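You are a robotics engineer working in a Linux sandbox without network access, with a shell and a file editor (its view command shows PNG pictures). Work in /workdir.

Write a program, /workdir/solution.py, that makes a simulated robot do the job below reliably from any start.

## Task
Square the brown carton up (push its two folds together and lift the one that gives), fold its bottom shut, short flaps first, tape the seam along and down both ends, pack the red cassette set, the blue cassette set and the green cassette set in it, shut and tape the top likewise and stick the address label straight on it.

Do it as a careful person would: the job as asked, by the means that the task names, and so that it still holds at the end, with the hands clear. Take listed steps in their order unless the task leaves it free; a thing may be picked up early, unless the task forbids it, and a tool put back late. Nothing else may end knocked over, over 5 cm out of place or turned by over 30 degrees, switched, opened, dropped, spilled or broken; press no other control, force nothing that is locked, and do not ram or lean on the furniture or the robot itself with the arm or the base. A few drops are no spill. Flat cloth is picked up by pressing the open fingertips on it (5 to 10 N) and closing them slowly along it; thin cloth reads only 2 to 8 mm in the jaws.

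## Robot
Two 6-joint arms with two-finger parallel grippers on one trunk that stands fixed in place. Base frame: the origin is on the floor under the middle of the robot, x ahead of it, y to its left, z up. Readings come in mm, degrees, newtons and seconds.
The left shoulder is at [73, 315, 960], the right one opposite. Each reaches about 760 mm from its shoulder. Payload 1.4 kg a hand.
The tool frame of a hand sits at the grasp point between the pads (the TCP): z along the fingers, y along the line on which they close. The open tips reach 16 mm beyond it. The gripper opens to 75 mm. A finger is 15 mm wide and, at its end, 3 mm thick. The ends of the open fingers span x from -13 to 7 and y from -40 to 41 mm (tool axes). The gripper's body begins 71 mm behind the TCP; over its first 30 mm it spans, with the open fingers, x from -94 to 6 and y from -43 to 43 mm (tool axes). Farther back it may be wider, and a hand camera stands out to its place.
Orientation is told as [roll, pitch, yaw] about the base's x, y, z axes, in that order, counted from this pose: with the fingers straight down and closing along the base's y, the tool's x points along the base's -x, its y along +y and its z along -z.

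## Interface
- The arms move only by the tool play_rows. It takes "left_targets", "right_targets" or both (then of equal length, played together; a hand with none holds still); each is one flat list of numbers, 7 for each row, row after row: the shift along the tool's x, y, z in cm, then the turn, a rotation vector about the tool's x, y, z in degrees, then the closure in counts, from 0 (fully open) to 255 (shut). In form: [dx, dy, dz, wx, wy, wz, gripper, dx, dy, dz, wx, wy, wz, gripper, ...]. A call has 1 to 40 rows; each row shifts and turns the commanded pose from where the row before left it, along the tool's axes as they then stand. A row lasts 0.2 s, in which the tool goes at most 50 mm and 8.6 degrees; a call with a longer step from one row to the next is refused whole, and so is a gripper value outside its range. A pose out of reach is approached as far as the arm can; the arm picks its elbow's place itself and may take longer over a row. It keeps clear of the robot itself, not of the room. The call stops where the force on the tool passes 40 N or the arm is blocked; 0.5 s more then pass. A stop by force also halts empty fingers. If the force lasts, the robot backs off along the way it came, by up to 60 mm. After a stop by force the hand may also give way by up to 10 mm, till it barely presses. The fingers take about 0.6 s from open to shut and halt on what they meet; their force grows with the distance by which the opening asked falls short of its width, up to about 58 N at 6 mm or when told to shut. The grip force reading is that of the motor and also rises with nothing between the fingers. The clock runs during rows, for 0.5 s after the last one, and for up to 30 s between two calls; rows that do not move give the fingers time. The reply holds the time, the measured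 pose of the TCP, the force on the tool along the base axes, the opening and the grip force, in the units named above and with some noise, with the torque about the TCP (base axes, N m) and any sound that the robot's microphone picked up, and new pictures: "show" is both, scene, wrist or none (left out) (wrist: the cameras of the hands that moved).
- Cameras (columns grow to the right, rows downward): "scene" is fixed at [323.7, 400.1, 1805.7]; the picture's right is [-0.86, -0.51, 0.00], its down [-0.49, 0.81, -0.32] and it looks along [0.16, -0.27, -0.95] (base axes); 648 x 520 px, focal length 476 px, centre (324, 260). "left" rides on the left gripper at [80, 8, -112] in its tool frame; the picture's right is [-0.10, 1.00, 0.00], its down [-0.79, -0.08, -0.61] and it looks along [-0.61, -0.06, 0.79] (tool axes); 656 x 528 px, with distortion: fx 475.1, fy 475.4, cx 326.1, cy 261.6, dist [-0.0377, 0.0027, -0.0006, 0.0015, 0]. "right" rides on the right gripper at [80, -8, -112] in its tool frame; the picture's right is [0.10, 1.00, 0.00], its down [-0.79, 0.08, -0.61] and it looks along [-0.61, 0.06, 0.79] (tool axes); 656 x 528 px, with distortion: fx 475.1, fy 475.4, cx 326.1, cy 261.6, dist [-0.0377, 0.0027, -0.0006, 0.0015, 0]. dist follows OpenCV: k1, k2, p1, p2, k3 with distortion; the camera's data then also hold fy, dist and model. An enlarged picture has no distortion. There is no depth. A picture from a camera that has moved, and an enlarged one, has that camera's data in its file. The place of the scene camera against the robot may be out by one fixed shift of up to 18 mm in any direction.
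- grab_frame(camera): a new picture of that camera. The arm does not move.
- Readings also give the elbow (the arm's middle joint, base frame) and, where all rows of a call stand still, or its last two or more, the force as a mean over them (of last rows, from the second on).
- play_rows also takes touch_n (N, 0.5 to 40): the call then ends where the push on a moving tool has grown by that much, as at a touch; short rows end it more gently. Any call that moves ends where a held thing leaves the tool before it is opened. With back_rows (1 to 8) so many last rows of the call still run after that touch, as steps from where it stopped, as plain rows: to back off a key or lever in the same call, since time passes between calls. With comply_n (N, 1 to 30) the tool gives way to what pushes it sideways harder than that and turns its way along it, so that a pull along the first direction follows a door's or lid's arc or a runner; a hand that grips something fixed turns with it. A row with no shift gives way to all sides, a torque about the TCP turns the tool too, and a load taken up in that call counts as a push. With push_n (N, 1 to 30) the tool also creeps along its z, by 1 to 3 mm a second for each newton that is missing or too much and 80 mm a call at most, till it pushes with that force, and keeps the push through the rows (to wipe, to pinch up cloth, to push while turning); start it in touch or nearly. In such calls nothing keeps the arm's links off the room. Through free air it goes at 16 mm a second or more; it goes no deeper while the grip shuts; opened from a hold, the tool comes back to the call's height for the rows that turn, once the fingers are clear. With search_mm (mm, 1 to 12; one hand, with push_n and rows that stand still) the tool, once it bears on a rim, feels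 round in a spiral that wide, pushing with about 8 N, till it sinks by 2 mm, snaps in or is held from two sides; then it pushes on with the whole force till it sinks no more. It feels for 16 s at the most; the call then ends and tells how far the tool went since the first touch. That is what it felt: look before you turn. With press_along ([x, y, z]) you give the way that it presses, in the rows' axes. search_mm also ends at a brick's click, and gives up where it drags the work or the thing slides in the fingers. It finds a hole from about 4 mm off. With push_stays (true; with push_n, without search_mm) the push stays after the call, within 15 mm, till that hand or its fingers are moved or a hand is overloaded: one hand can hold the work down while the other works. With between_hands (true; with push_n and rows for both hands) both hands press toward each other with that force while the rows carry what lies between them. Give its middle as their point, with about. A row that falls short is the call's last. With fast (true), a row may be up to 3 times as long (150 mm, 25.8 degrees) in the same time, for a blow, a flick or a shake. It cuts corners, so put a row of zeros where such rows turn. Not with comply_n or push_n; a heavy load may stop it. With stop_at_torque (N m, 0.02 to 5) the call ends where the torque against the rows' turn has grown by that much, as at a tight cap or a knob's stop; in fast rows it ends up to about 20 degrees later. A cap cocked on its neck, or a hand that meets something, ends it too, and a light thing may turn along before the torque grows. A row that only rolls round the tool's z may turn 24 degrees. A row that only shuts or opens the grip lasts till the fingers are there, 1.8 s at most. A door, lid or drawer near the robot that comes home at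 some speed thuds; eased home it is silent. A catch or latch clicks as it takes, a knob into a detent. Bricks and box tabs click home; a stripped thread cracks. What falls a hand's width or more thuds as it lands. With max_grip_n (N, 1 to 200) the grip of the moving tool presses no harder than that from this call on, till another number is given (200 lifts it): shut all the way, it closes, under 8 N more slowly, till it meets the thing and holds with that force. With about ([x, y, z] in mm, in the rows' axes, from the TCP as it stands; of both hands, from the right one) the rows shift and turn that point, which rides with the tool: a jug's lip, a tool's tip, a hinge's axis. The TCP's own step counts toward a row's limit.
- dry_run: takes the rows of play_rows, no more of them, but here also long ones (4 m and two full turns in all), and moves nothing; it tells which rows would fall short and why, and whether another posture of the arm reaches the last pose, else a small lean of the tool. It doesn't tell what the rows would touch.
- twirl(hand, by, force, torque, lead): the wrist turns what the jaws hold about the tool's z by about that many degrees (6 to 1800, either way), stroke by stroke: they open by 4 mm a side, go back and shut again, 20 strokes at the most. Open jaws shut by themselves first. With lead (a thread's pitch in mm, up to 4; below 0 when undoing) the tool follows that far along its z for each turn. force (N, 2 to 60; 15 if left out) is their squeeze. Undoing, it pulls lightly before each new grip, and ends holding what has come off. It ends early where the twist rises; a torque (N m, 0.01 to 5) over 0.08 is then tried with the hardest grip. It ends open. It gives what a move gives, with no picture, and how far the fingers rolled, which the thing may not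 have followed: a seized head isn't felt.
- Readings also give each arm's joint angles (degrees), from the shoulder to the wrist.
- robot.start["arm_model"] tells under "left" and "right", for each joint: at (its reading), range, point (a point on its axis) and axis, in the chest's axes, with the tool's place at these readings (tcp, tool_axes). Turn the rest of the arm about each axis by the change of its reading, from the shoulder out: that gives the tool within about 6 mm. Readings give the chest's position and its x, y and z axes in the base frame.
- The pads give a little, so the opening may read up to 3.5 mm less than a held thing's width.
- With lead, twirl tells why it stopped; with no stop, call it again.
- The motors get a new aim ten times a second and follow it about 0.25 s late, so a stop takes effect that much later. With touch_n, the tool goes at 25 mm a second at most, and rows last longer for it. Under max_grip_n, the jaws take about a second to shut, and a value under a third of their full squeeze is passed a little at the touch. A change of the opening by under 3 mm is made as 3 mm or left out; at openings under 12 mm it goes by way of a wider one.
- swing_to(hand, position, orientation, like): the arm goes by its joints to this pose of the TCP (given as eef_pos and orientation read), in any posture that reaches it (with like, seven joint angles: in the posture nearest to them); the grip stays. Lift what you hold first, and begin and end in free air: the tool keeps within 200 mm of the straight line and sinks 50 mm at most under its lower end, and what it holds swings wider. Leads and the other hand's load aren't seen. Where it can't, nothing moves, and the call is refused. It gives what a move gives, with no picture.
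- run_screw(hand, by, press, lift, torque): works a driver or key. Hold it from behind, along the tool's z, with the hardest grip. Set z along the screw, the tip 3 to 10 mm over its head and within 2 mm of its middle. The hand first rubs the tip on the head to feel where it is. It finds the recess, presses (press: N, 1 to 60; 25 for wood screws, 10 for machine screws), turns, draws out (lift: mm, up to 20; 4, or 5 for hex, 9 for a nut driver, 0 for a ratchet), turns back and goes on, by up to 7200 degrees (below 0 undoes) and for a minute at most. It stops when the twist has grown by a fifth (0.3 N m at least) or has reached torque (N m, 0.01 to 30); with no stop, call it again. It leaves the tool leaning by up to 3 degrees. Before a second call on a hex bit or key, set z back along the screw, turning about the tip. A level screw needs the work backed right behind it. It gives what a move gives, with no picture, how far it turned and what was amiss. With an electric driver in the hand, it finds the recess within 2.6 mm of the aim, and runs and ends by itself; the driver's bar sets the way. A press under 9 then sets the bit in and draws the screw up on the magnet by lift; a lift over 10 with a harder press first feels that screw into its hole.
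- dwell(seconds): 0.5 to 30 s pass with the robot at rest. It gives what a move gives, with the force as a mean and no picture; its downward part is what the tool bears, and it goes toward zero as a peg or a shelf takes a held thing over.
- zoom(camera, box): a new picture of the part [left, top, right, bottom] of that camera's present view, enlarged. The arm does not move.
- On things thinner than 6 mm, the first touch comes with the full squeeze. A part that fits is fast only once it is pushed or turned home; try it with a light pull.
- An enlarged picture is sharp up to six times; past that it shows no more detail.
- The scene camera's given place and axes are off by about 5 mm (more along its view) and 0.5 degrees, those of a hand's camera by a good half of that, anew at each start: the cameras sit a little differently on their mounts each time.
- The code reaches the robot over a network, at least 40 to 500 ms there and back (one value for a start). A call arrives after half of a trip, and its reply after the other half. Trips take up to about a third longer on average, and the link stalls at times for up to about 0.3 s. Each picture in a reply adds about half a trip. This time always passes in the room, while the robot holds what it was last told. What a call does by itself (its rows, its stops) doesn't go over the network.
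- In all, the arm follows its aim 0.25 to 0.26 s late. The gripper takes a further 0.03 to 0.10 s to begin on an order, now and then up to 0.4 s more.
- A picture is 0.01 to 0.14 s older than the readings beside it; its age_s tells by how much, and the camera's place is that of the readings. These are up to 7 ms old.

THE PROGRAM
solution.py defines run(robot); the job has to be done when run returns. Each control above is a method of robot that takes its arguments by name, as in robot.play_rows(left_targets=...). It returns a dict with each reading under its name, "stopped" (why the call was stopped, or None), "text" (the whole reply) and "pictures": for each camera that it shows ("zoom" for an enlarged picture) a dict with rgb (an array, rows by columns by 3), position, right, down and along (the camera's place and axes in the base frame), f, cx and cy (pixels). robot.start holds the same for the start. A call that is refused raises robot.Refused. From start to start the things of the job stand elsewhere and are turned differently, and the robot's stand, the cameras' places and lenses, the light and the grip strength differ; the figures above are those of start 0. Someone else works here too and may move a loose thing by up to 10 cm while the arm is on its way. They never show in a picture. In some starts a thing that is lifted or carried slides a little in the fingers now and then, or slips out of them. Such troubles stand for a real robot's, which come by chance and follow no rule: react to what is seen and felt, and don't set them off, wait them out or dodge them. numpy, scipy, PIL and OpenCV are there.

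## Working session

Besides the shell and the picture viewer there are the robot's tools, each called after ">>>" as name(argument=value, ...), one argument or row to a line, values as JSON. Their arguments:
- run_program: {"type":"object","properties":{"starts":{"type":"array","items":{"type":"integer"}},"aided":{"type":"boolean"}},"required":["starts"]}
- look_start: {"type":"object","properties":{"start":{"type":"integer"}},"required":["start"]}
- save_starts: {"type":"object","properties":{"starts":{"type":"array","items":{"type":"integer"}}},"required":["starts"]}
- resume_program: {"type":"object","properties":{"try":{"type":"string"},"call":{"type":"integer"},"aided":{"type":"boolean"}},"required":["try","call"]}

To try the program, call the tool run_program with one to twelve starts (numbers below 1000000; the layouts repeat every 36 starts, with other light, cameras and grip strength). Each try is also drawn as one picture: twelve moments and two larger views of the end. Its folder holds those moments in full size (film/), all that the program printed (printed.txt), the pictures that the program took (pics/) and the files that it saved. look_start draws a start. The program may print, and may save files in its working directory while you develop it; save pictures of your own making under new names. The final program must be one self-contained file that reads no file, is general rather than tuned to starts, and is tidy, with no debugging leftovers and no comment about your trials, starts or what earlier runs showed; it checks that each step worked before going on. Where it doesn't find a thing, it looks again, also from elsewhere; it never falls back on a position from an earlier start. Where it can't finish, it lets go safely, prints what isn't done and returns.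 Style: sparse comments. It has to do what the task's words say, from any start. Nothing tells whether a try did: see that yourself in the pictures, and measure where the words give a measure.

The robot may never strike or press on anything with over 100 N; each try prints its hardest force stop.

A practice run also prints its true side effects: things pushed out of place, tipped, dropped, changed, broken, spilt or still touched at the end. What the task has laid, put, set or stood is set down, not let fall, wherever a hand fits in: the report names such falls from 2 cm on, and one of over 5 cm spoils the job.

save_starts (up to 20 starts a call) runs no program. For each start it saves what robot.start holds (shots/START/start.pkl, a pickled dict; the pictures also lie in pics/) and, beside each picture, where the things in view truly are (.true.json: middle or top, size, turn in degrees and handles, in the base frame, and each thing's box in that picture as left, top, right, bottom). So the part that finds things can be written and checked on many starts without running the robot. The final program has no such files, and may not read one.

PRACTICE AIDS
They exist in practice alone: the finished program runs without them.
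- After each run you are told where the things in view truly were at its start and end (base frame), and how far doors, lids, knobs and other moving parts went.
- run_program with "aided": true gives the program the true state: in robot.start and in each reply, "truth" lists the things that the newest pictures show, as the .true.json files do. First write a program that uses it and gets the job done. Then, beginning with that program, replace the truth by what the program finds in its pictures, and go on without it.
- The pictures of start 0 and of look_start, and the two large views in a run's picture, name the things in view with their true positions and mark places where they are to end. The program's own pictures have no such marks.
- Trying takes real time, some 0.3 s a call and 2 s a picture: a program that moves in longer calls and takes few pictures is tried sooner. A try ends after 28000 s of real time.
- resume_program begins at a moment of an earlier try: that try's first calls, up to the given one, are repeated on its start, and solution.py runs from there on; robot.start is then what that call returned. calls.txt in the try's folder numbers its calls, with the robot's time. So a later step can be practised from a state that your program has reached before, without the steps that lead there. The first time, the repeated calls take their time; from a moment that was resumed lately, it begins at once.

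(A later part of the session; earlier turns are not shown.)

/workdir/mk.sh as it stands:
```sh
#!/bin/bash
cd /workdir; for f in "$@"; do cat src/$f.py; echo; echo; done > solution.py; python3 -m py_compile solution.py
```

```bash
cd /workdir; ls; wc -l src/*.py
```

```text
__pycache__
c0.py
c1.py
c10.py
c11.py
c2.py
c3.py
c4.py
c5.py
c6.py
c7.py
c8.py
c9.py
cal1.py
cal13.pkl
cal2.pkl
cal24.pkl
cal7.pkl
crop.py
dry.pkl
ex.py
fake.py
flex.pkl
g1.py
g2.py
g3.py
k1.py
l1.py
last.sh
lay.py
lays.py
log.sh
log.txt
mk.sh
mk2.sh
mont.py
pics
res.py
runs
shots
show.py
solution.py
src
src_ctx5
start0
t1.py
t2.py
t3.py
t4.py
t5.py
t6.py
tab.py
tools.py
top.py
   63 src/box.py
   94 src/calib.py
   57 src/cam.py
  132 src/dbg.py
   54 src/eyes.py
  157 src/kin.py
  244 src/motion.py
    1 src/res.py
  117 src/see.py
   94 src/shut.py
   82 src/space.py
  228 src/steps.py
   24 src/tape.py
   11 src/x0.py
   30 src/x1.py
   16 src/x2.py
   23 src/x3.py
   16 src/x4.py
   37 src/x5.py
   50 src/x6.py
   30 src/x7.py
   20 src/x8.py
   31 src/x_basic.py
 1611 total
```

```bash
cd /workdir; cat src/x8.py; cat src/dbg.py; cat mk2.sh; cat log.sh
```

```text
def run(robot):
    a,e=dev(robot); flat=lying(487,71,-88).body(FLAP,FLAP); B=OB+[flat,TABLE_TOP]
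    u=heading(-71); v=np.cross(Z,u); c=vec(305,-424,815); feeder=Block(c+v*30-Z*38,-71,(120,110,74)); O=[b for b in B if b is not OB[3]]
    a.park('left',B); a.grip('left',75)
    peek(a,e,'right',c-v*45,B,azs=(-71,-50,-90,-30),els=(35,50,65),ds=(200,260))
    a.park('right',B)
    R=rot(u,-60)@frame(v*cos(-15)+u*sin(-15),Z); up=R[:,1]*np.sign(R[2,1])
    far=c-v*36+Z*2.5
    at=lambda w:far-up*w/2-R@TIP
    a.closure['right']=int(255*(1-32/75))
    print(a.score('right',np.array([[at(32)+Z*40,at(32),at(0)]]),np.array([[R]*3]),32,O,[feeder]))
    a.travel('right',at(32)+Z*45,R,B); a.level('right')
    peek(a,e,'left',c-v*45,B,azs=(-71,-80,-90),els=(15,25,35),ds=(230,300,380))
    a.move('right',at(32),speed=8); keep(e.hand('left')); keep(e.hand('right')); rep(a,'right'); print(lab(a))
    for w in(20,10,0):
        a.play({'right':[(at(w),R,int(255*(1-w/75)))]*2},max_grip_n=25); keep(e.hand('left')); rep(a,'right'); print(lab(a),heard(a))
    keep(e.hand('right'))
    for d in(Z*10,Z*15,Z*20+v*5,Z*25+v*20,Z*30+v*30,Z*40):
        a.shift('right',d,speed=6); keep(e.hand('left')); rep(a,'right'); print(lab(a),heard(a))
    keep(e.hand('right')); keep(e.scene(c+Z*70,300))
np.set_printoptions(precision=1,suppress=True,linewidth=200)
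import pickle,copy
_log=open('log.txt','w')
_print=print
def print(*a): _print(*a,file=_log,flush=True)
def rep(a,k,tag=''):
    p,R=a.pose(k); cp,cR=a.aim[k]
    print(tag,k[0],'t',a.reply['time'],'p',p,'e',p-cp,'re',rotvec(R@cR.T),'F',a.force(k),'T',a.reply[k+'_wrist_torque'],'op',a.opening(k),(a.reply['stopped'] or '')[:70])
def truth(r,*names):
    for t in r.get('truth',[]):
        if any(n in t['name'] for n in names): print('  ',t['name'].replace('brown carton','bc'),{k:v for k,v in t.items() if k in('centre','yaw','tilt','now')})
def angles(r):
    print('  ',' '.join(t['name'].replace('brown carton ','').replace(' flap','').replace(' ','-')+':%d'%t['now'] for t in r.get('truth',[]) if 'now' in t),[(t['centre'],t['yaw'],t['tilt']) for t in r.get('truth',[]) if t['name']=='brown carton'])
def proj(pic,P):
    d=np.array(P)-pic['position']; z=d@pic['along']
    return vec(pic['cx']+pic['f']*(d@pic['right'])/z,pic['cy']+pic['f']*(d@pic['down'])/z),z
def zoomat(robot,P,size,cam='scene',pic=None):
    pic=pic or robot.start.get('pictures',{}).get(cam) or robot.grab_frame(camera=cam)['pictures'][cam]
    (u,v),z=proj(pic,P); h=min(size/2*pic['f']/z,255); H,W=pic['rgb'].shape[:2]
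    u=np.clip(u,h,W-h); v=np.clip(v,h*.8,H-h*.8)
    return robot.zoom(camera=cam,box=[int(u-h),int(v-h*.8),int(u+h),int(v+h*.8)])

def true_blocks(things):
    return [Block(t['centre'],t['yaw'],t['size']) for t in things if t['name'] in('cassette set','label feeder','red tape gun','leaflet')]
def torq(a,k):
    q=a.joints(k); J=jacobian(k,q)
    tau=J[:3].T@a.force(k)/1000*57.3+J[3:].T@np.array(a.reply[k+'_wrist_torque'])
    print('   dq',q-a.posture(k),'tau',np.array2string(tau,precision=2))
def wall(r):
    return [(t['name'][13:],t['now']) for t in r.get('truth',[]) if 'wall' in t['name']][:1],[(t['centre'],t['tilt']) for t in r.get('truth',[]) if t['name']=='brown carton']
def ang(r):
    d={t['name'].replace('brown carton ',''):t['now'] for t in r.get('truth',[]) if 'now' in t}
    w=[min(v,180-v) if False else (v if k[0] in 'lr' else 180-v) for k,v in d.items() if 'wall' in k]
    f=' '.join(k[0].upper()+k.split()[1][0]+':%d'%round(v) for k,v in sorted(d.items(),key=lambda kv:kv[0].split()[1]+kv[0]) if 'flap' in k and abs(v)>=1)
    return 'W',w[0] if w else None,f,[(t['centre'],t['yaw'],t['tilt']) for t in r.get('truth',[]) if t['name']=='brown carton']
def go(a,spec,look=False,tag='',speed=20,turn=5,rest=0,**kw):
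    paths={}
    gs={s:braced(s,t-R@TIP,R,np.array(F,float)*np.ones(3)) for s,(t,R,F) in spec.items()}
    n=max(len(glide(a.aim[s],g,speed,turn,TIP)) for s,g in gs.items())
    paths={s:glide(a.aim[s],g,about=TIP,steps=n)+[g]*rest for s,g in gs.items()}
    a.play(paths,**({'show':'scene'} if look else {}),**kw)
    if look or tag!='': print(tag,*(ang(a.reply) if look else ()),*[('F',a.force(s).round(),'e',(a.pose(s)[0]+a.pose(s)[1]@TIP-t).round().tolist(),int(norm(rotvec(a.pose(s)[1]@R.T)))) for s,(t,R,F) in spec.items()],a.reply['stopped'] or '')
def watch(a,s,T,azs,B,els=(10,15,20,25,30,35,40,50),ds=(170,210,250,300,350)):
    best=None
    for az in azs:
      for el in els:
        for d in ds:
          for off in(8,15,22):
            cam=T-d*(heading(az)*cos(el)-Z*sin(el)); R=hand(az,90-(el-off)-37.6,0)
            p=cam-R@vec(80,-8*SIGN[s],-112)
            if best is not None and el+d/20>=best[0]: continue
            if a.score(s,p[None,None],R[None,None],a.width(s),B)[0]>8: best=(el+d/20,p,R,az,el,d,off)
    print('watch',best[3:]); a.travel(s,best[1],best[2],B,show='wrist')
    return a.reply['pictures'][s]
def pick(a,side,tips,Rs,blocks,touched=(),width=0,other=True,at=TIP,bonus=0):
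    tips=np.array(tips,float); p=tips[None]-(Rs@at)[:,None]; RR=np.broadcast_to(Rs[:,None],p.shape+(3,))
    s=a.score(side,p,RR,width,blocks,touched,other); i=int(np.argmax(s+bonus)); print('pick',side,i,'score',round(s[i],1),'ok',int((s>5).sum()),'of',len(s),'z',Rs[i][:,2].round(2).tolist(),'x',Rs[i][:,0].round(2).tolist())
    return Rs[i]
OB=[Block((334,405,776),-81,(112,37,72)),Block((346,222,776),174,(112,37,72)),Block((508,344,776),-116,(112,37,72)),Block((325,-416,777),-71,(120,140,76)),Block((538,-452,769),-99,(307,125,58)),easel((658,-1),-98)]
def pivots(r):
    for t in r.get('truth',[]):
        if 'pivot' in t: print('   ',t['name'][13:],'c',t['centre'],'piv',t['pivot'],'ax',t['axis'],t['now'])
def look(a,tag=''):
    r=a.robot.grab_frame(camera='scene'); print(tag,*ang(r)); return r
def front(r):
    for t in r.get('truth',[]):
        if t['name']=='brown carton': return vec(*t['centre'][:2],740),t['yaw']
def why(side,ps,Rs,blocks,width=10,step=3):
    q,room=inverse(side,ps,Rs); b=arm_balls(side,q,width); g=gap(b,blocks); gb=gap(b[...,4:,:],ROBOT_BODY)
    for i in list(range(0,len(ps)-1,step))+[len(ps)-1]: print('   ',side[0],i,ps[i].round().astype(int).tolist(),'q',q[i].round().astype(int).tolist(),'room',int(room[i]),'gap',int(g[i]),int(gb[i]))
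def true_box(robot,up=1,yaw=-35,r=None):
    r=r or robot.grab_frame(camera='scene'); T={t['name'].replace('brown carton','').strip():t for t in r.get('truth',[])}
    if '' not in T or robot.__class__.__name__=='Fake': return None
    c=np.array(T['']['centre']); y=T['']['yaw']; y=yaw+wrap(y-yaw,180); n=heading(y+90)
    others=[np.array(t['centre']) for k,t in T.items() if 'wall' in k or 'inside' in k and 'centre' in t]
    if 'back wall' in T: c=(c+T['back wall']['centre'])/2
    else: c=c+n*72*np.sign((np.mean(others,0)-c)@n)
    if 'inside' in T: c[:2]=T['inside']['top'][:2]
    print('box',c,y); return Carton(c,y)
def st(a,tag=''): print(tag,*ang(a.reply),*[(s[0],a.lag(s).round().astype(int).tolist(),a.force(s).round().astype(int).tolist()) for s in SIDES])
_rec=[]
_play0=Arms.play
def _play(self,paths,**o):
    r=_play0(self,paths,**o)
    _rec.append(dict(t=self.reply['time'],aim=dict(self.aim),cmd=dict(getattr(self,'command',self.aim)),closure=dict(self.closure),load=dict(self.load),weight=dict(self.weight),trim=dict(self.trim),memo=copy.deepcopy(MEMO),moved=list(paths),stop=r,q={s:self.joints(s) for s in SIDES},pose={s:self.pose(s) for s in SIDES},F={s:self.force(s) for s in SIDES},T={s:self.reply[s+'_wrist_torque'] for s in SIDES}))
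    if self.robot.__class__.__name__!='Fake': pickle.dump(_rec,open('rec.pkl','wb'))
    return r
Arms.play=_play

def restore(a):
    if 'RES' not in globals(): return
    r=pickle.loads(RES)
    if a.robot.__class__.__name__=='Fake':
        for s in SIDES:
            a.robot.P[s]=r['cmd'][s]; a.robot.r[s+'_eef_pos']=list(r['pose'][s][0]); a.robot.r[s+'_orientation']=list(to_rpy(r['pose'][s][1])); a.robot.r[s+'_opening']=75*(1-r['closure'][s]/255)
    a.aim,a.command,a.closure,a.load,a.weight,a.trim=(r[k] for k in('aim','cmd','closure','load','weight','trim'))
    return r.get('memo')
MEMO={}
def gun_now(a,g):
    p,R=a.pose('right'); G=R@g[1].T; return p-G@g[0],G
def gun_true(a,g):
    t=[t for t in a.reply.get('truth',[]) if t['name']=='red tape gun']
    p,G=gun_now(a,g)
    if not t: return p
    d=t[0]['tilt']-np.degrees(np.arccos(G[2,2])); G=rot(np.cross(Z,G[:,2]),d)@G; MEMO['gt']=t[0]['tilt'],round(d,1)
    return np.array(t[0]['centre'])+G@vec(142,-51,0)
def gst(a,box,g,tag=''):
    p,G=gun_now(a,g); L=box.axes.T@G; loc=lambda p:((p-box.middle)@box.axes-vec(0,0,49.5)).round().astype(int).tolist()
    print(tag,'roller',loc(p),'true',loc(gun_true(a,g)),'tilt',round(float(np.degrees(np.arctan2(-L[2,0],L[0,0])))),'axis',L[:,2].round(2).tolist(),'F',a.force('right')@box.axes,'L',a.force('left')@box.axes,a.reply['stopped'] or '')
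    print('    ',*ang(a.reply),[x for x in a.reply.get('truth',[]) if 'tape' in x['name'] and 'gun' not in x['name']])
    s=[l for l in a.reply['text'].split('\n') if 'sound' in l.lower() or 'hear' in l.lower()]
    if s: print('    ',s)
def heard(a): return ' '.join(l for l in a.reply['text'].split('\n') if l.startswith('heard'))
def g1(a,box,g,tag=''):
    p,G=gun_now(a,g); L=box.axes.T@G; loc=lambda p:((p-box.middle)@box.axes-vec(0,0,49.5)).round().astype(int).tolist()
    print(tag,'true',loc(gun_true(a,g)),'t',round(float(np.degrees(np.arctan2(-L[2,0],L[0,0])))),MEMO.get('gt'),'off',((p-gun_true(a,g))@box.axes).round().astype(int).tolist(),'F',(a.force('right')+Z*4.3)@box.axes,heard(a),a.reply['stopped'] or '')
def dev(robot,st=13):
    F,Zr,er,wh=pickle.load(open(f'/workdir/cal{st}.pkl','rb')); FOOT.update(F); ZERO.update(Zr)
    a=Arms(robot); e=Eyes(a); e.error,e.white=er,wh; e.place(e.whole); return a,e
SEEN=[]
def keep(v,tag=''):
    v.tag=tag; v.truth=_A[0].reply.get('truth'); SEEN.append({k:x for k,x in vars(v).items() if k not in('masks','free')})
    if _A[0].robot.__class__.__name__!='Fake': pickle.dump(SEEN,open('seen.pkl','wb'))
    return v
_A=[None]; _init0=Arms.__init__
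def _init(self,robot): _A[0]=self; _init0(self,robot)
Arms.__init__=_init
def peek(a,e,s,T,B,azs=range(-180,180,20),els=(25,35,50),ds=(220,300),rolls=(0,)):
    K=list(itertools.product(azs,els,ds,rolls)); P=[looking(s,T-d*(heading(az)*cos(el)-Z*sin(el)),T,r) for az,el,d,r in K]
    p,R=np.array([x[0] for x in P]),np.array([x[1] for x in P]); sc=a.score(s,p[:,None],R[:,None],a.width(s),B)
    i=np.argmax(np.minimum(sc,8)-np.arange(len(K))*1e-3); print('peek',K[i],sc[i]); a.travel(s,p[i],R[i],B); return keep(e.hand(s))
def lab(a): return [(t['centre'],t['yaw'],t['tilt'],t['size']) for t in a.reply.get('truth',[]) if t['name']=='address label']
#!/bin/bash
cd /workdir; ./mk.sh kin space cam calib box see motion eyes steps shut tape dbg "$@"
#!/bin/bash
cd /workdir; d=$(ls -dt runs/* | head -1); echo $d; tail -${1:-60} $d/log.txt | sed 's/array//g; s/np.float64//g; s/[][(),]/ /g; s/  */ /g' | cut -c1-${2:-190}
```

```bash
cd /workdir; cat src/kin.py src/space.py src/motion.py
```

```text
import itertools

import cv2
import numpy as np
from scipy import linalg, ndimage, sparse
from scipy.optimize import least_squares
from scipy.spatial.transform import Rotation as Rot

X, Y, Z = np.eye(3)
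SIDES = ('left', 'right')
OTHER = {'left': 'right', 'right': 'left'}
SIGN = {'left': -1.0, 'right': 1.0}
DOWN = np.diag([-1.0, 1.0, -1.0])
AHEAD = np.array([[0, 0, 1.0], [0, 1, 0], [-1, 0, 0]])
LIMITS = np.array([[-148, 173], [-88, 118], [2, 175], [-88, 88], [2, 178], [-118, 118]], float)
UPPER, FORE, FORE_ANGLE = 264.0, np.hypot(245, 60), np.arctan2(60, 245)
TIP = np.array([0, 0, 16.0])
TABLE = 740.0
STIFFNESS = np.array([360, 400, 400, 14, 13.5, 14])
FLEX = np.array([0, 0.12, 0, 0.42, 0.7, 0.5])
HAND_WEIGHT = 9.0 * Z, np.array([-30, 0, -100.0])
READ_FOOT = {side: np.array([60, -300 * SIGN[side], 960]) for side in SIDES}
FOOT_AXES = Rot.from_euler('y', -0.55, degrees=True).as_matrix()
# The survey corrects these: where each arm's foot truly is, and the error of each joint's reading.
FOOT = dict(READ_FOOT)
ZERO = {side: np.zeros(6) for side in SIDES}


def vec(*v):
    return np.array(v, float)


def norm(v):
    return np.linalg.norm(v, axis=-1)


def unit(v):
    return np.asarray(v, float) / norm(v)[..., None]


def sin(deg):
    return np.sin(np.radians(deg))


def cos(deg):
    return np.cos(np.radians(deg))


def heading(deg):
    return vec(cos(deg), sin(deg), 0)


def bearing(v):
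    return np.degrees(np.arctan2(v[1], v[0]))


def wrap(deg, period=360.0):
    return (deg + period / 2) % period - period / 2


def rot(axis, deg):
    """Rotation matrix, or a stack of them for an array of angles."""
    k = np.cross(np.eye(3), unit(axis))
    deg = np.asarray(deg, float)[..., None, None]
    return np.eye(3) + sin(deg) * k + (1 - cos(deg)) * (k @ k)


def rotvec(R):
    return np.degrees(Rot.from_matrix(R).as_rotvec())


def from_rotvec(w):
    return Rot.from_rotvec(np.radians(w)).as_matrix()


def from_rpy(rpy):
    return Rot.from_euler('xyz', rpy, degrees=True).as_matrix() @ DOWN


def frame(z, y):
    """Tool axes with the fingers along z, closing as nearly as can be along y."""
    z = unit(z)
    y = unit(y - z * (z @ y))
    return np.column_stack([np.cross(y, z), y, z])


def forward(side, q):
    """TCP, tool axes and the (origin, axes) of upper arm, forearm and wrist, for one or many postures."""
    s, q = SIGN[side], np.moveaxis(np.asarray(q, float), -1, 0)
    R0 = FOOT_AXES @ rot(Z, s * q[0])
    shoulder = FOOT[side] + R0 @ vec(20, 0, 0)
    R1 = R0 @ rot(Y, q[1])
    elbow = shoulder + R1 @ vec(0, 0, UPPER)
    R2 = R1 @ rot(Y, q[2] - 90)
    wrist = elbow + R2 @ vec(245, 0, 60)
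    R3 = R2 @ rot(Y, q[3])
    R5 = R3 @ rot(Z, -s * (q[4] - 90)) @ rot(X, s * q[5])
    tcp = wrist + R3 @ vec(74, 0, 0) + R5 @ vec(166.3, 0, -44)
    return tcp, R5 @ AHEAD, ((shoulder, R1), (elbow, R2), (wrist, R3))


def inverse(side, p, R):
    """Joint angles for one or many poses, and the degrees left to the nearest limit."""
    s = SIGN[side]
    x, y, z = np.moveaxis((p - R @ vec(44, 0, 166.3) - FOOT[side]) @ FOOT_AXES, -1, 0)
    azimuth = np.degrees(np.arctan2(y, x))
    M = rot(Z, -azimuth) @ FOOT_AXES.T @ R @ AHEAD.T
    pitch = wrap(np.degrees(np.arctan2(-M[..., 2, 0], M[..., 0, 0])) - 60) + 60
    yaw = np.degrees(np.arcsin(np.clip(M[..., 1, 0], -1, 1)))
    M = rot(Z, -yaw) @ rot(Y, -pitch) @ M
    roll = np.degrees(np.arctan2(M[..., 2, 1], M[..., 1, 1]))
    r, h = np.hypot(x, y) - 20 - 74 * cos(pitch), z + 74 * sin(pitch)
    d = np.hypot(r, h)
    bend = np.arccos(np.clip((d * d - UPPER ** 2 - FORE ** 2) / (2 * UPPER * FORE), -1, 1))
    lean = np.degrees(np.arctan2(r, h) - np.arctan2(FORE * np.sin(bend), UPPER + FORE * np.cos(bend)))
    elbow = np.degrees(bend + FORE_ANGLE)
    q = np.stack([s * azimuth, lean, elbow, pitch - lean - elbow + 90, 90 - s * yaw, s * roll], -1)
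    room = np.minimum(q - ZERO[side] - LIMITS[:, 0], LIMITS[:, 1] + ZERO[side] - q).min(-1)
    return q, np.minimum(room, (UPPER + FORE - d) / 2)


def read_joints(side, p, R):
    """The joints' readings that go with a pose as the robot tells it."""
    return inverse(side, FOOT[side] + FOOT_AXES @ (p - READ_FOOT[side]), FOOT_AXES @ R)[0]


def read_pose(side, q):
    """The pose that the robot tells for these readings of its joints."""
    p, R, _ = forward(side, q)
    return READ_FOOT[side] + (p - FOOT[side]) @ FOOT_AXES, FOOT_AXES.T @ R


def jacobian(side, q):
    """Shift in mm and turn in degrees of the tool for each degree of each joint."""
    p, R, _ = forward(side, np.vstack([q, q + 0.01 * np.eye(6)]))
    return np.hstack([p[1:] - p[0], rotvec(R[1:] @ R[0].T)]).T / 0.01


def torques(side, q, force, at):
    """The joints' torques with which the tool's point at pushes with force."""
    return jacobian(side, q).T @ np.concatenate([np.degrees(force), np.cross(forward(side, q)[1] @ at, force)]) / 1000


def yielding(side, q, force, at):
    """By how many degrees the soft joints give way under that push."""
    return np.degrees(torques(side, q, force, at) / STIFFNESS)


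def droop(side, q, weight=None):
    """What weight bends the joints by beyond their readings."""
    return -FLEX * sum(torques(side, q, *w) for w in (HAND_WEIGHT, weight) if w is not None)


def braced(side, p, R, force, at=TIP):
    """The pose to ask for so that the soft joints hold the tool at (p, R) while its point at pushes with force."""
    q = inverse(side, p, R)[0]
    return forward(side, q + yielding(side, q, force, at))[:2]
# Balls (x, y, z, radius) that cover the arm's links, the hand and one finger.
LINK_BALLS = (
    np.array([(0, 0, z, 42) for z in (70, 135, 200, 264)], float),
    np.array([(x, 0, 60, r) for x, r in ((40, 40), (90, 34), (140, 32), (190, 34), (245, 44))], float),
    np.array([(40, 0, 0, 34), (74, 0, 38, 34), (74, 0, 62, 32)], float))
HAND_BALLS = np.array([(x, y, -78, 14) for x in (-83, -57, -31, -5) for y in (-31, 0, 31)]
                      + [(-85, 0, -102, 14), (-44, 0, -112, 30), (-44, 0, -140, 30), (-44, 0, -168, 34)]
                      + [(x, 0, -126, 9) for x in (5, 25, 45, 65)] + [(88, 0, -123, 21)], float)
FINGER_BALLS = np.array([(1, 1, 12, 4), (2, 2, -3, 4), (-16, 2, -3, 4), (0, 5, -25, 6), (-16, 5, -25, 6),
                         (-34, 5, -25, 6), (-3, 10, -50, 10), (-27, 10, -50, 10), (-52, 10, -50, 10),
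                         (-84, 10, -61, 10)], float)
FINGER_HULL = np.array([(6, 1.5, 14, 1), (-5, 1.5, 14, 1)] + [(x, y, -70, 1) for x in (6, -94) for y in (0, 22)], float)


class Block:
    """A box with its middle, its axes and its full size."""

    def __init__(self, middle, axes, size):
        self.middle, self.size = np.array(middle, float), np.array(size, float)
        self.axes = rot(Z, axes) if np.isscalar(axes) else axes

    def distance(self, points):
        d = np.abs((points - self.middle) @ self.axes) - self.size / 2
        return norm(np.maximum(d, 0)) + np.minimum(d.max(-1), 0)


def place_balls(balls, p, R):
    centres = p[..., None, :] + balls[:, :3] @ np.swapaxes(R, -1, -2)
    return np.concatenate([centres, np.broadcast_to(balls[:, 3:], centres.shape[:-1] + (1,))], -1)


def arm_balls(side, q, width, load=None, tips=True):
    """Balls round the arm in postures q; without tips the finger ends are left out."""
    p, R, links = forward(side, q)
    finger = FINGER_BALLS[0 if tips else 3:] + vec(0, width / 2, 0, 0)
    hand = [HAND_BALLS, finger, finger * vec(1, -1, 1, 1)] + ([] if load is None else [load])
    parts = [place_balls(b, *link) for b, link in zip(LINK_BALLS, links)]
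    return np.concatenate(parts + [place_balls(np.concatenate(hand), p, R)], -2)


def arm_solids(side, q, width, load=None):
    """Groups of balls whose hulls cover the arm, for what it hides from a camera."""
    p, R, links = forward(side, q)
    finger = FINGER_HULL + vec(0, width / 2, 0, 0)
    hand = [HAND_BALLS[:13], HAND_BALLS[13:16], HAND_BALLS[16:], finger, finger * vec(1, -1, 1, 1)] + ([] if load is None else [load])
    return [place_balls(b, *link) for b, link in zip(LINK_BALLS, links)] + [place_balls(b, p, R) for b in hand]


def gap(balls, blocks):
    """The least distance between the balls and the blocks."""
    least = np.full(balls.shape[:-2], 1e3)
    for block in blocks:
        least = np.minimum(least, (block.distance(balls[..., :3]) - balls[..., 3]).min(-1))
    return least


def gap_between(a, b):
    """The least distance between two arms; the robot wants more room round the links than round the hands."""
    ra, rb = (c[..., 3] + 9 * (np.arange(c.shape[-2]) < 12) for c in (a, b))
    return (norm(a[..., :, None, :3] - b[..., None, :, :3]) - ra[..., :, None] - rb[..., None, :]).min((-1, -2))


TABLE_TOP = Block((600, 0, TABLE - 50), 0, (1200, 2400, 100))
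ROBOT_BODY = [Block((0, 0, 870), 0, (330, 900, 50)), Block((0, 0, 1200), 0, (70, 70, 700)),
              Block((0, 0, 1620), 0, (260, 420, 220))]


def hand(azimuth, tilt, roll=0.0):
    """Tool axes: fingers lean from straight down toward azimuth, then the hand rolls about them."""
    return rot(Z, azimuth) @ rot(Y, -np.asarray(tilt, float)) @ DOWN @ rot(Z, roll)


def hands(azimuths, tilts, rolls):
    return hand(*np.array(list(itertools.product(azimuths, tilts, rolls)), float).T)


def easel(foot, yaw):
    """The leaning leaflet and its stand; foot is the middle of its lower edge, which runs along yaw."""
    back = np.cross(heading(yaw), Z)
    back *= np.sign(back[0])
    axes = frame(Z * cos(30) + back * sin(30), back)
    return Block(vec(*foot[:2], TABLE) + axes @ vec(0, 60, 140), axes, (425, 125, 325))
class Trouble(Exception):
    """A step did not work."""


def glide(a, b, speed=30.0, turn=6.0, about=None, steps=None):
    """Poses along the straight way from pose a to pose b; about is the tool point that goes straight."""
    about = np.zeros(3) if about is None else about
    w = rotvec(a[1].T @ b[1])
    pa, pb = a[0] + a[1] @ about, b[0] + b[1] @ about
    far = max(np.linalg.norm(pb - pa), np.linalg.norm(b[0] - a[0]))
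    n = steps or int(max(1, np.ceil(far / speed), np.ceil(np.linalg.norm(w) / turn)))
    path = []
    for t in np.arange(1, n + 1) / n:
        R = a[1] @ from_rotvec(w * t)
        path.append((pa + (pb - pa) * t - R @ about, R))
    return path


class Arms:
    """Keeps the commanded poses of both hands and plays paths on them."""

    def __init__(self, robot):
        self.robot = robot
        self.reply = robot.start
        self.trim = {s: np.zeros(6) for s in SIDES}
        self.weight = {s: None for s in SIDES}
        self.aim = {s: self.pose(s) for s in SIDES}
        self.command = {s: self.told(s) for s in SIDES}
        self.closure = {s: 0 if self.opening(s) > 70 else 255 for s in SIDES}
        self.load = {s: None for s in SIDES}
        self.random = np.random.default_rng(0)

    def told(self, side):
        return np.array(self.reply[side + '_eef_pos']), from_rpy(self.reply[side + '_orientation'])

    def joints(self, side):
        """The true angles of the joints."""
        q = read_joints(side, *self.told(side)) + ZERO[side]
        return q + droop(side, q, self.weight[side])

    def pose(self, side):
        return forward(side, self.joints(side))[:2]

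    def opening(self, side):
        return self.reply[side + '_opening']

    def force(self, side):
        return np.array(self.reply.get(side + '_mean force', self.reply[side + '_wrist_force']))

    def borne(self, side, p, R, *closure):
        """The pose to ask for so that the hand with its load comes to (p, R)."""
        q = inverse(side, p, R)[0]
        sag = 0 if self.weight[side] is None else yielding(side, q, *self.weight[side])
        return *read_pose(side, q - droop(side, q, self.weight[side]) - ZERO[side] + sag + self.trim[side]), *closure

    def rows(self, side, path):
        p0, R0 = self.command[side]
        rows = []
        for p, R, *closure in path:
            if closure:
                self.closure[side] = closure[0]
            rows += [*(R0.T @ (p - p0) / 10), *rotvec(R0.T @ R), self.closure[side]]
            p0, R0 = p, R
        return [float(v) for v in rows]

    def refine(self, paths):
        """Splits the steps that are too long for one row."""
        fine, last = {s: [] for s in paths}, dict(self.command)
        for row in zip(*paths.values()):
            steps = max(len(glide(last[s], pose, 48, 8.3)) for s, pose in zip(paths, row))
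            for s, pose in zip(paths, row):
                fine[s] += glide(last[s], pose, steps=steps)[:-1] + [pose]
                last[s] = pose
        return fine

    def play(self, paths, **options):
        """Plays {side: poses} together; returns why it stopped early, or None."""
        count = max(len(p) for p in paths.values())
        paths = {s: list(p) + [p[-1] if p else self.aim[s]] * (count - len(p)) for s, p in paths.items()}
        fine = self.refine({s: [self.borne(s, *pose) for pose in p] for s, p in paths.items()})
        for first in range(0, len(next(iter(fine.values()))), 40):
            part = {s: p[first:first + 40] for s, p in fine.items()}
            targets = {s + '_targets': self.rows(s, p) for s, p in part.items()}
            self.reply = self.robot.play_rows(**targets, **options)
            stopped = self.reply['stopped'] or ('out of reach' in self.reply['text'] and 'out of reach')
            for s, p in part.items():
                self.command[s] = self.told(s) if stopped else p[-1][:2]
                self.aim[s] = self.pose(s) if stopped else paths[s][-1][:2]
            if self.reply['stopped']:
                self.command = {s: self.told(s) for s in SIDES}
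            if stopped:
                print('STOP', self.reply['time'], self.reply['text'][-300:].replace('\n', ' '))
                return stopped
        return None

    def level(self, side):
        """In free air: trims the joints until they read as they are meant to."""
        for _ in range(2):
            self.trim[side] = self.trim[side] + self.posture(side) - self.joints(side)
            self.play({side: [self.aim[side]] * 2})

    def move(self, side, p, R=None, speed=30.0, turn=6.0, about=None, rest=0, **options):
        goal = (np.array(p, float), self.aim[side][1] if R is None else R)
        return self.play({side: glide(self.aim[side], goal, speed, turn, about) + [goal] * rest}, **options)

    def shift(self, side, d, **options):
        return self.move(side, self.aim[side][0] + d, **options)

    def grip(self, side, width, **options):
        self.closure[side] = int(np.clip(255 * (1 - width / 75), 0, 255))
        self.play({side: [self.aim[side]]}, **options)
        return self.opening(side)

    def posture(self, side):
        return inverse(side, *self.aim[side])[0]

    def width(self, side):
        return max(self.opening(side), 75 * (1 - self.closure[side] / 255))

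    def balls(self, side):
        return arm_balls(side, self.posture(side), self.width(side), self.load[side])

    def clearance(self, side, q, blocks, other=True):
        balls = arm_balls(side, q, self.width(side), self.load[side])
        clear = np.minimum(gap(balls, blocks), gap(balls[..., 4:, :], ROBOT_BODY))
        return np.minimum(clear, gap_between(balls, self.balls(OTHER[side]))) if other else clear

    def route(self, side, goal, blocks, margin=25.0):
        """Postures from here to the goal between which the joints can turn evenly without a knock."""
        start = self.posture(side)
        ends = np.clip(self.clearance(side, np.array([start, goal]), blocks) - 3, -50, margin)
        tcp = forward(side, np.array([start, goal]))[0]

        def free(a, b):
            q = np.linspace(a, b, int(np.abs(a - b).max() / 2.5) + 2)
            p = forward(side, q)[0]
            need = np.minimum(margin, (ends + 0.2 * norm(p[:, None] - tcp)).min(-1))
            return (self.clearance(side, q, blocks) >= need).all()

        if free(start, goal):
            return [start, goal]
        trees = [[start]], [[goal]]
        for pose, tree in zip((self.aim[side], forward(side, goal)), trees):
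            for d in (Z * 60, Z * 150, pose[1][:, 2] * -80, pose[1][:, 2] * -80 + Z * 80):
                q, room = inverse(side, pose[0] + d, pose[1])
                if room > 1 and free(tree[0][0], q):
                    tree.append([tree[0][0], q])
        pairs = sorted(itertools.product(*trees), key=lambda t: len(t[0]) + len(t[1]))
        for a, b in pairs:
            if free(a[-1], b[-1]):
                return a + b[::-1]
        for attempt in range(400):
            q = (start + goal) / 2 + vec(0, -20, -10, 0, 0, 0) + self.random.normal(0, 12 + attempt / 10, 6)
            q = np.clip(q, LIMITS[:, 0] + 8, LIMITS[:, 1] - 8)
            q[2] = max(q[2], 35)
            if self.clearance(side, q, blocks) < margin or norm(inverse(side, *forward(side, q)[:2])[0] - q) > 1:
                continue
            reached = []
            for tree in trees:
                branch = next((b for b in tree[:12] if free(b[-1], q)), None)
                if branch is not None:
                    reached.append(branch)
                    tree.append(branch + [q])
            if len(reached) == 2:
                return reached[0] + [q] + reached[1][::-1]
        raise Trouble(f'no free way for the {side} arm')

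    def travel_path(self, side, p, R, blocks, speed=42.0, turn=7.5, margin=25.0):
        goal, room = inverse(side, np.array(p, float), R)
        if room < 0 or self.clearance(side, goal, blocks) < -3:
            raise Trouble(f'the {side} arm cannot get to its place')
        stops = self.route(side, goal, blocks, margin)
        q = np.concatenate([np.linspace(a, b, 60) for a, b in zip(stops, stops[1:])])
        ps, Rs, _ = forward(side, q)
        cost = np.maximum.reduce([norm(np.diff(ps, axis=0)) / speed, np.abs(np.diff(q, axis=0)).max(-1) / 12,
                                  norm(rotvec(np.swapaxes(Rs[:-1], 1, 2) @ Rs[1:])) / turn])
        cost = np.concatenate([[0], np.cumsum(cost + 1e-6)])
        at = np.linspace(0, cost[-1], int(cost[-1]) + 2)[1:]
        at = np.insert(at, -1, at[-1] - 0.3 * at[0])
        return list(zip(*forward(side, np.column_stack([np.interp(at, cost, j) for j in q.T]))[:2]))

    def travel(self, side, p, R, blocks, speed=42.0, turn=7.5, margin=25.0, **options):
        return self.play({side: self.travel_path(side, p, R, blocks, speed, turn, margin)}, **options)

    def score(self, side, p, R, width, blocks, touched=(), other=True, load=None):
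        """How good paths (last but one axis of p) are: joint room and clearance, capped where ample."""
        q, room = inverse(side, p, R)
        score = np.minimum(room.min(-1), 15) - 30 * (np.abs(np.diff(q, axis=-2)) > 120).any((-1, -2))
        for part in np.array_split(np.flatnonzero(score > 0), 1 + room.size // 400):
            balls = arm_balls(side, q[part], width, load)
            clear = np.minimum(gap(balls, blocks), gap(balls[..., 4:, :], ROBOT_BODY))
            clear = np.minimum(clear, gap(arm_balls(side, q[part], width, tips=False), touched) + 6)
            if other:
                clear = np.minimum(clear, gap_between(balls, self.balls(OTHER[side])) - 4)
            score[part] = np.minimum(score[part], clear.min(-1) * 0.75)
        return score

    def lag(self, side, at=TIP):
        (p, R), (aim, axes) = self.pose(side), self.aim[side]
        return aim + axes @ at - p - R @ at

    def feel(self, side, way, far, step=5.0, at=TIP):
        """Creeps along way until the tool's point at stays behind; returns where that point is, or None."""
        free = self.lag(side, at) @ way
        for _ in range(int(np.ceil(far / step))):
            self.shift(side, way * step, speed=step / 2)
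            if self.reply['stopped'] or self.lag(side, at) @ way - free > 2.5:
                p, R = self.pose(side)
                return p + R @ at
        return None

    def park(self, side, blocks):
        self.travel(side, *forward(side, vec(-40, -5, 88, 75, 90, 0))[:2], blocks)

    def point(self, side, at=TIP):
        p, R = self.pose(side)
        return p + R @ at

    def settle(self, side, goal, at=TIP, within=0.8, mask=1.0):
        """Corrects the command until the tool's point at reads as goal."""
        for _ in range(4):
            miss = (goal - self.point(side, at)) * mask
            if norm(miss) < within:
                break
            self.shift(side, miss * min(1.0, 8 / norm(miss)), speed=4)

    def travel_both(self, goals, blocks):
        """Brings both hands to their goals, one after the other, in an order that leaves room."""
        for first in (*SIDES, None):
            if first is None:
                first = 'left'
                self.park('right', blocks)
            home = self.aim[first]
            try:
                path = self.travel_path(first, *goals[first], blocks)
                self.aim[first] = goals[first]
                self.travel_path(OTHER[first], *goals[OTHER[first]], blocks)
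            except Trouble:
                continue
            finally:
                self.aim[first] = home
            self.play({first: path})
            return self.travel(OTHER[first], *goals[OTHER[first]], blocks)
        raise Trouble('the arms cannot both get to their places')
```

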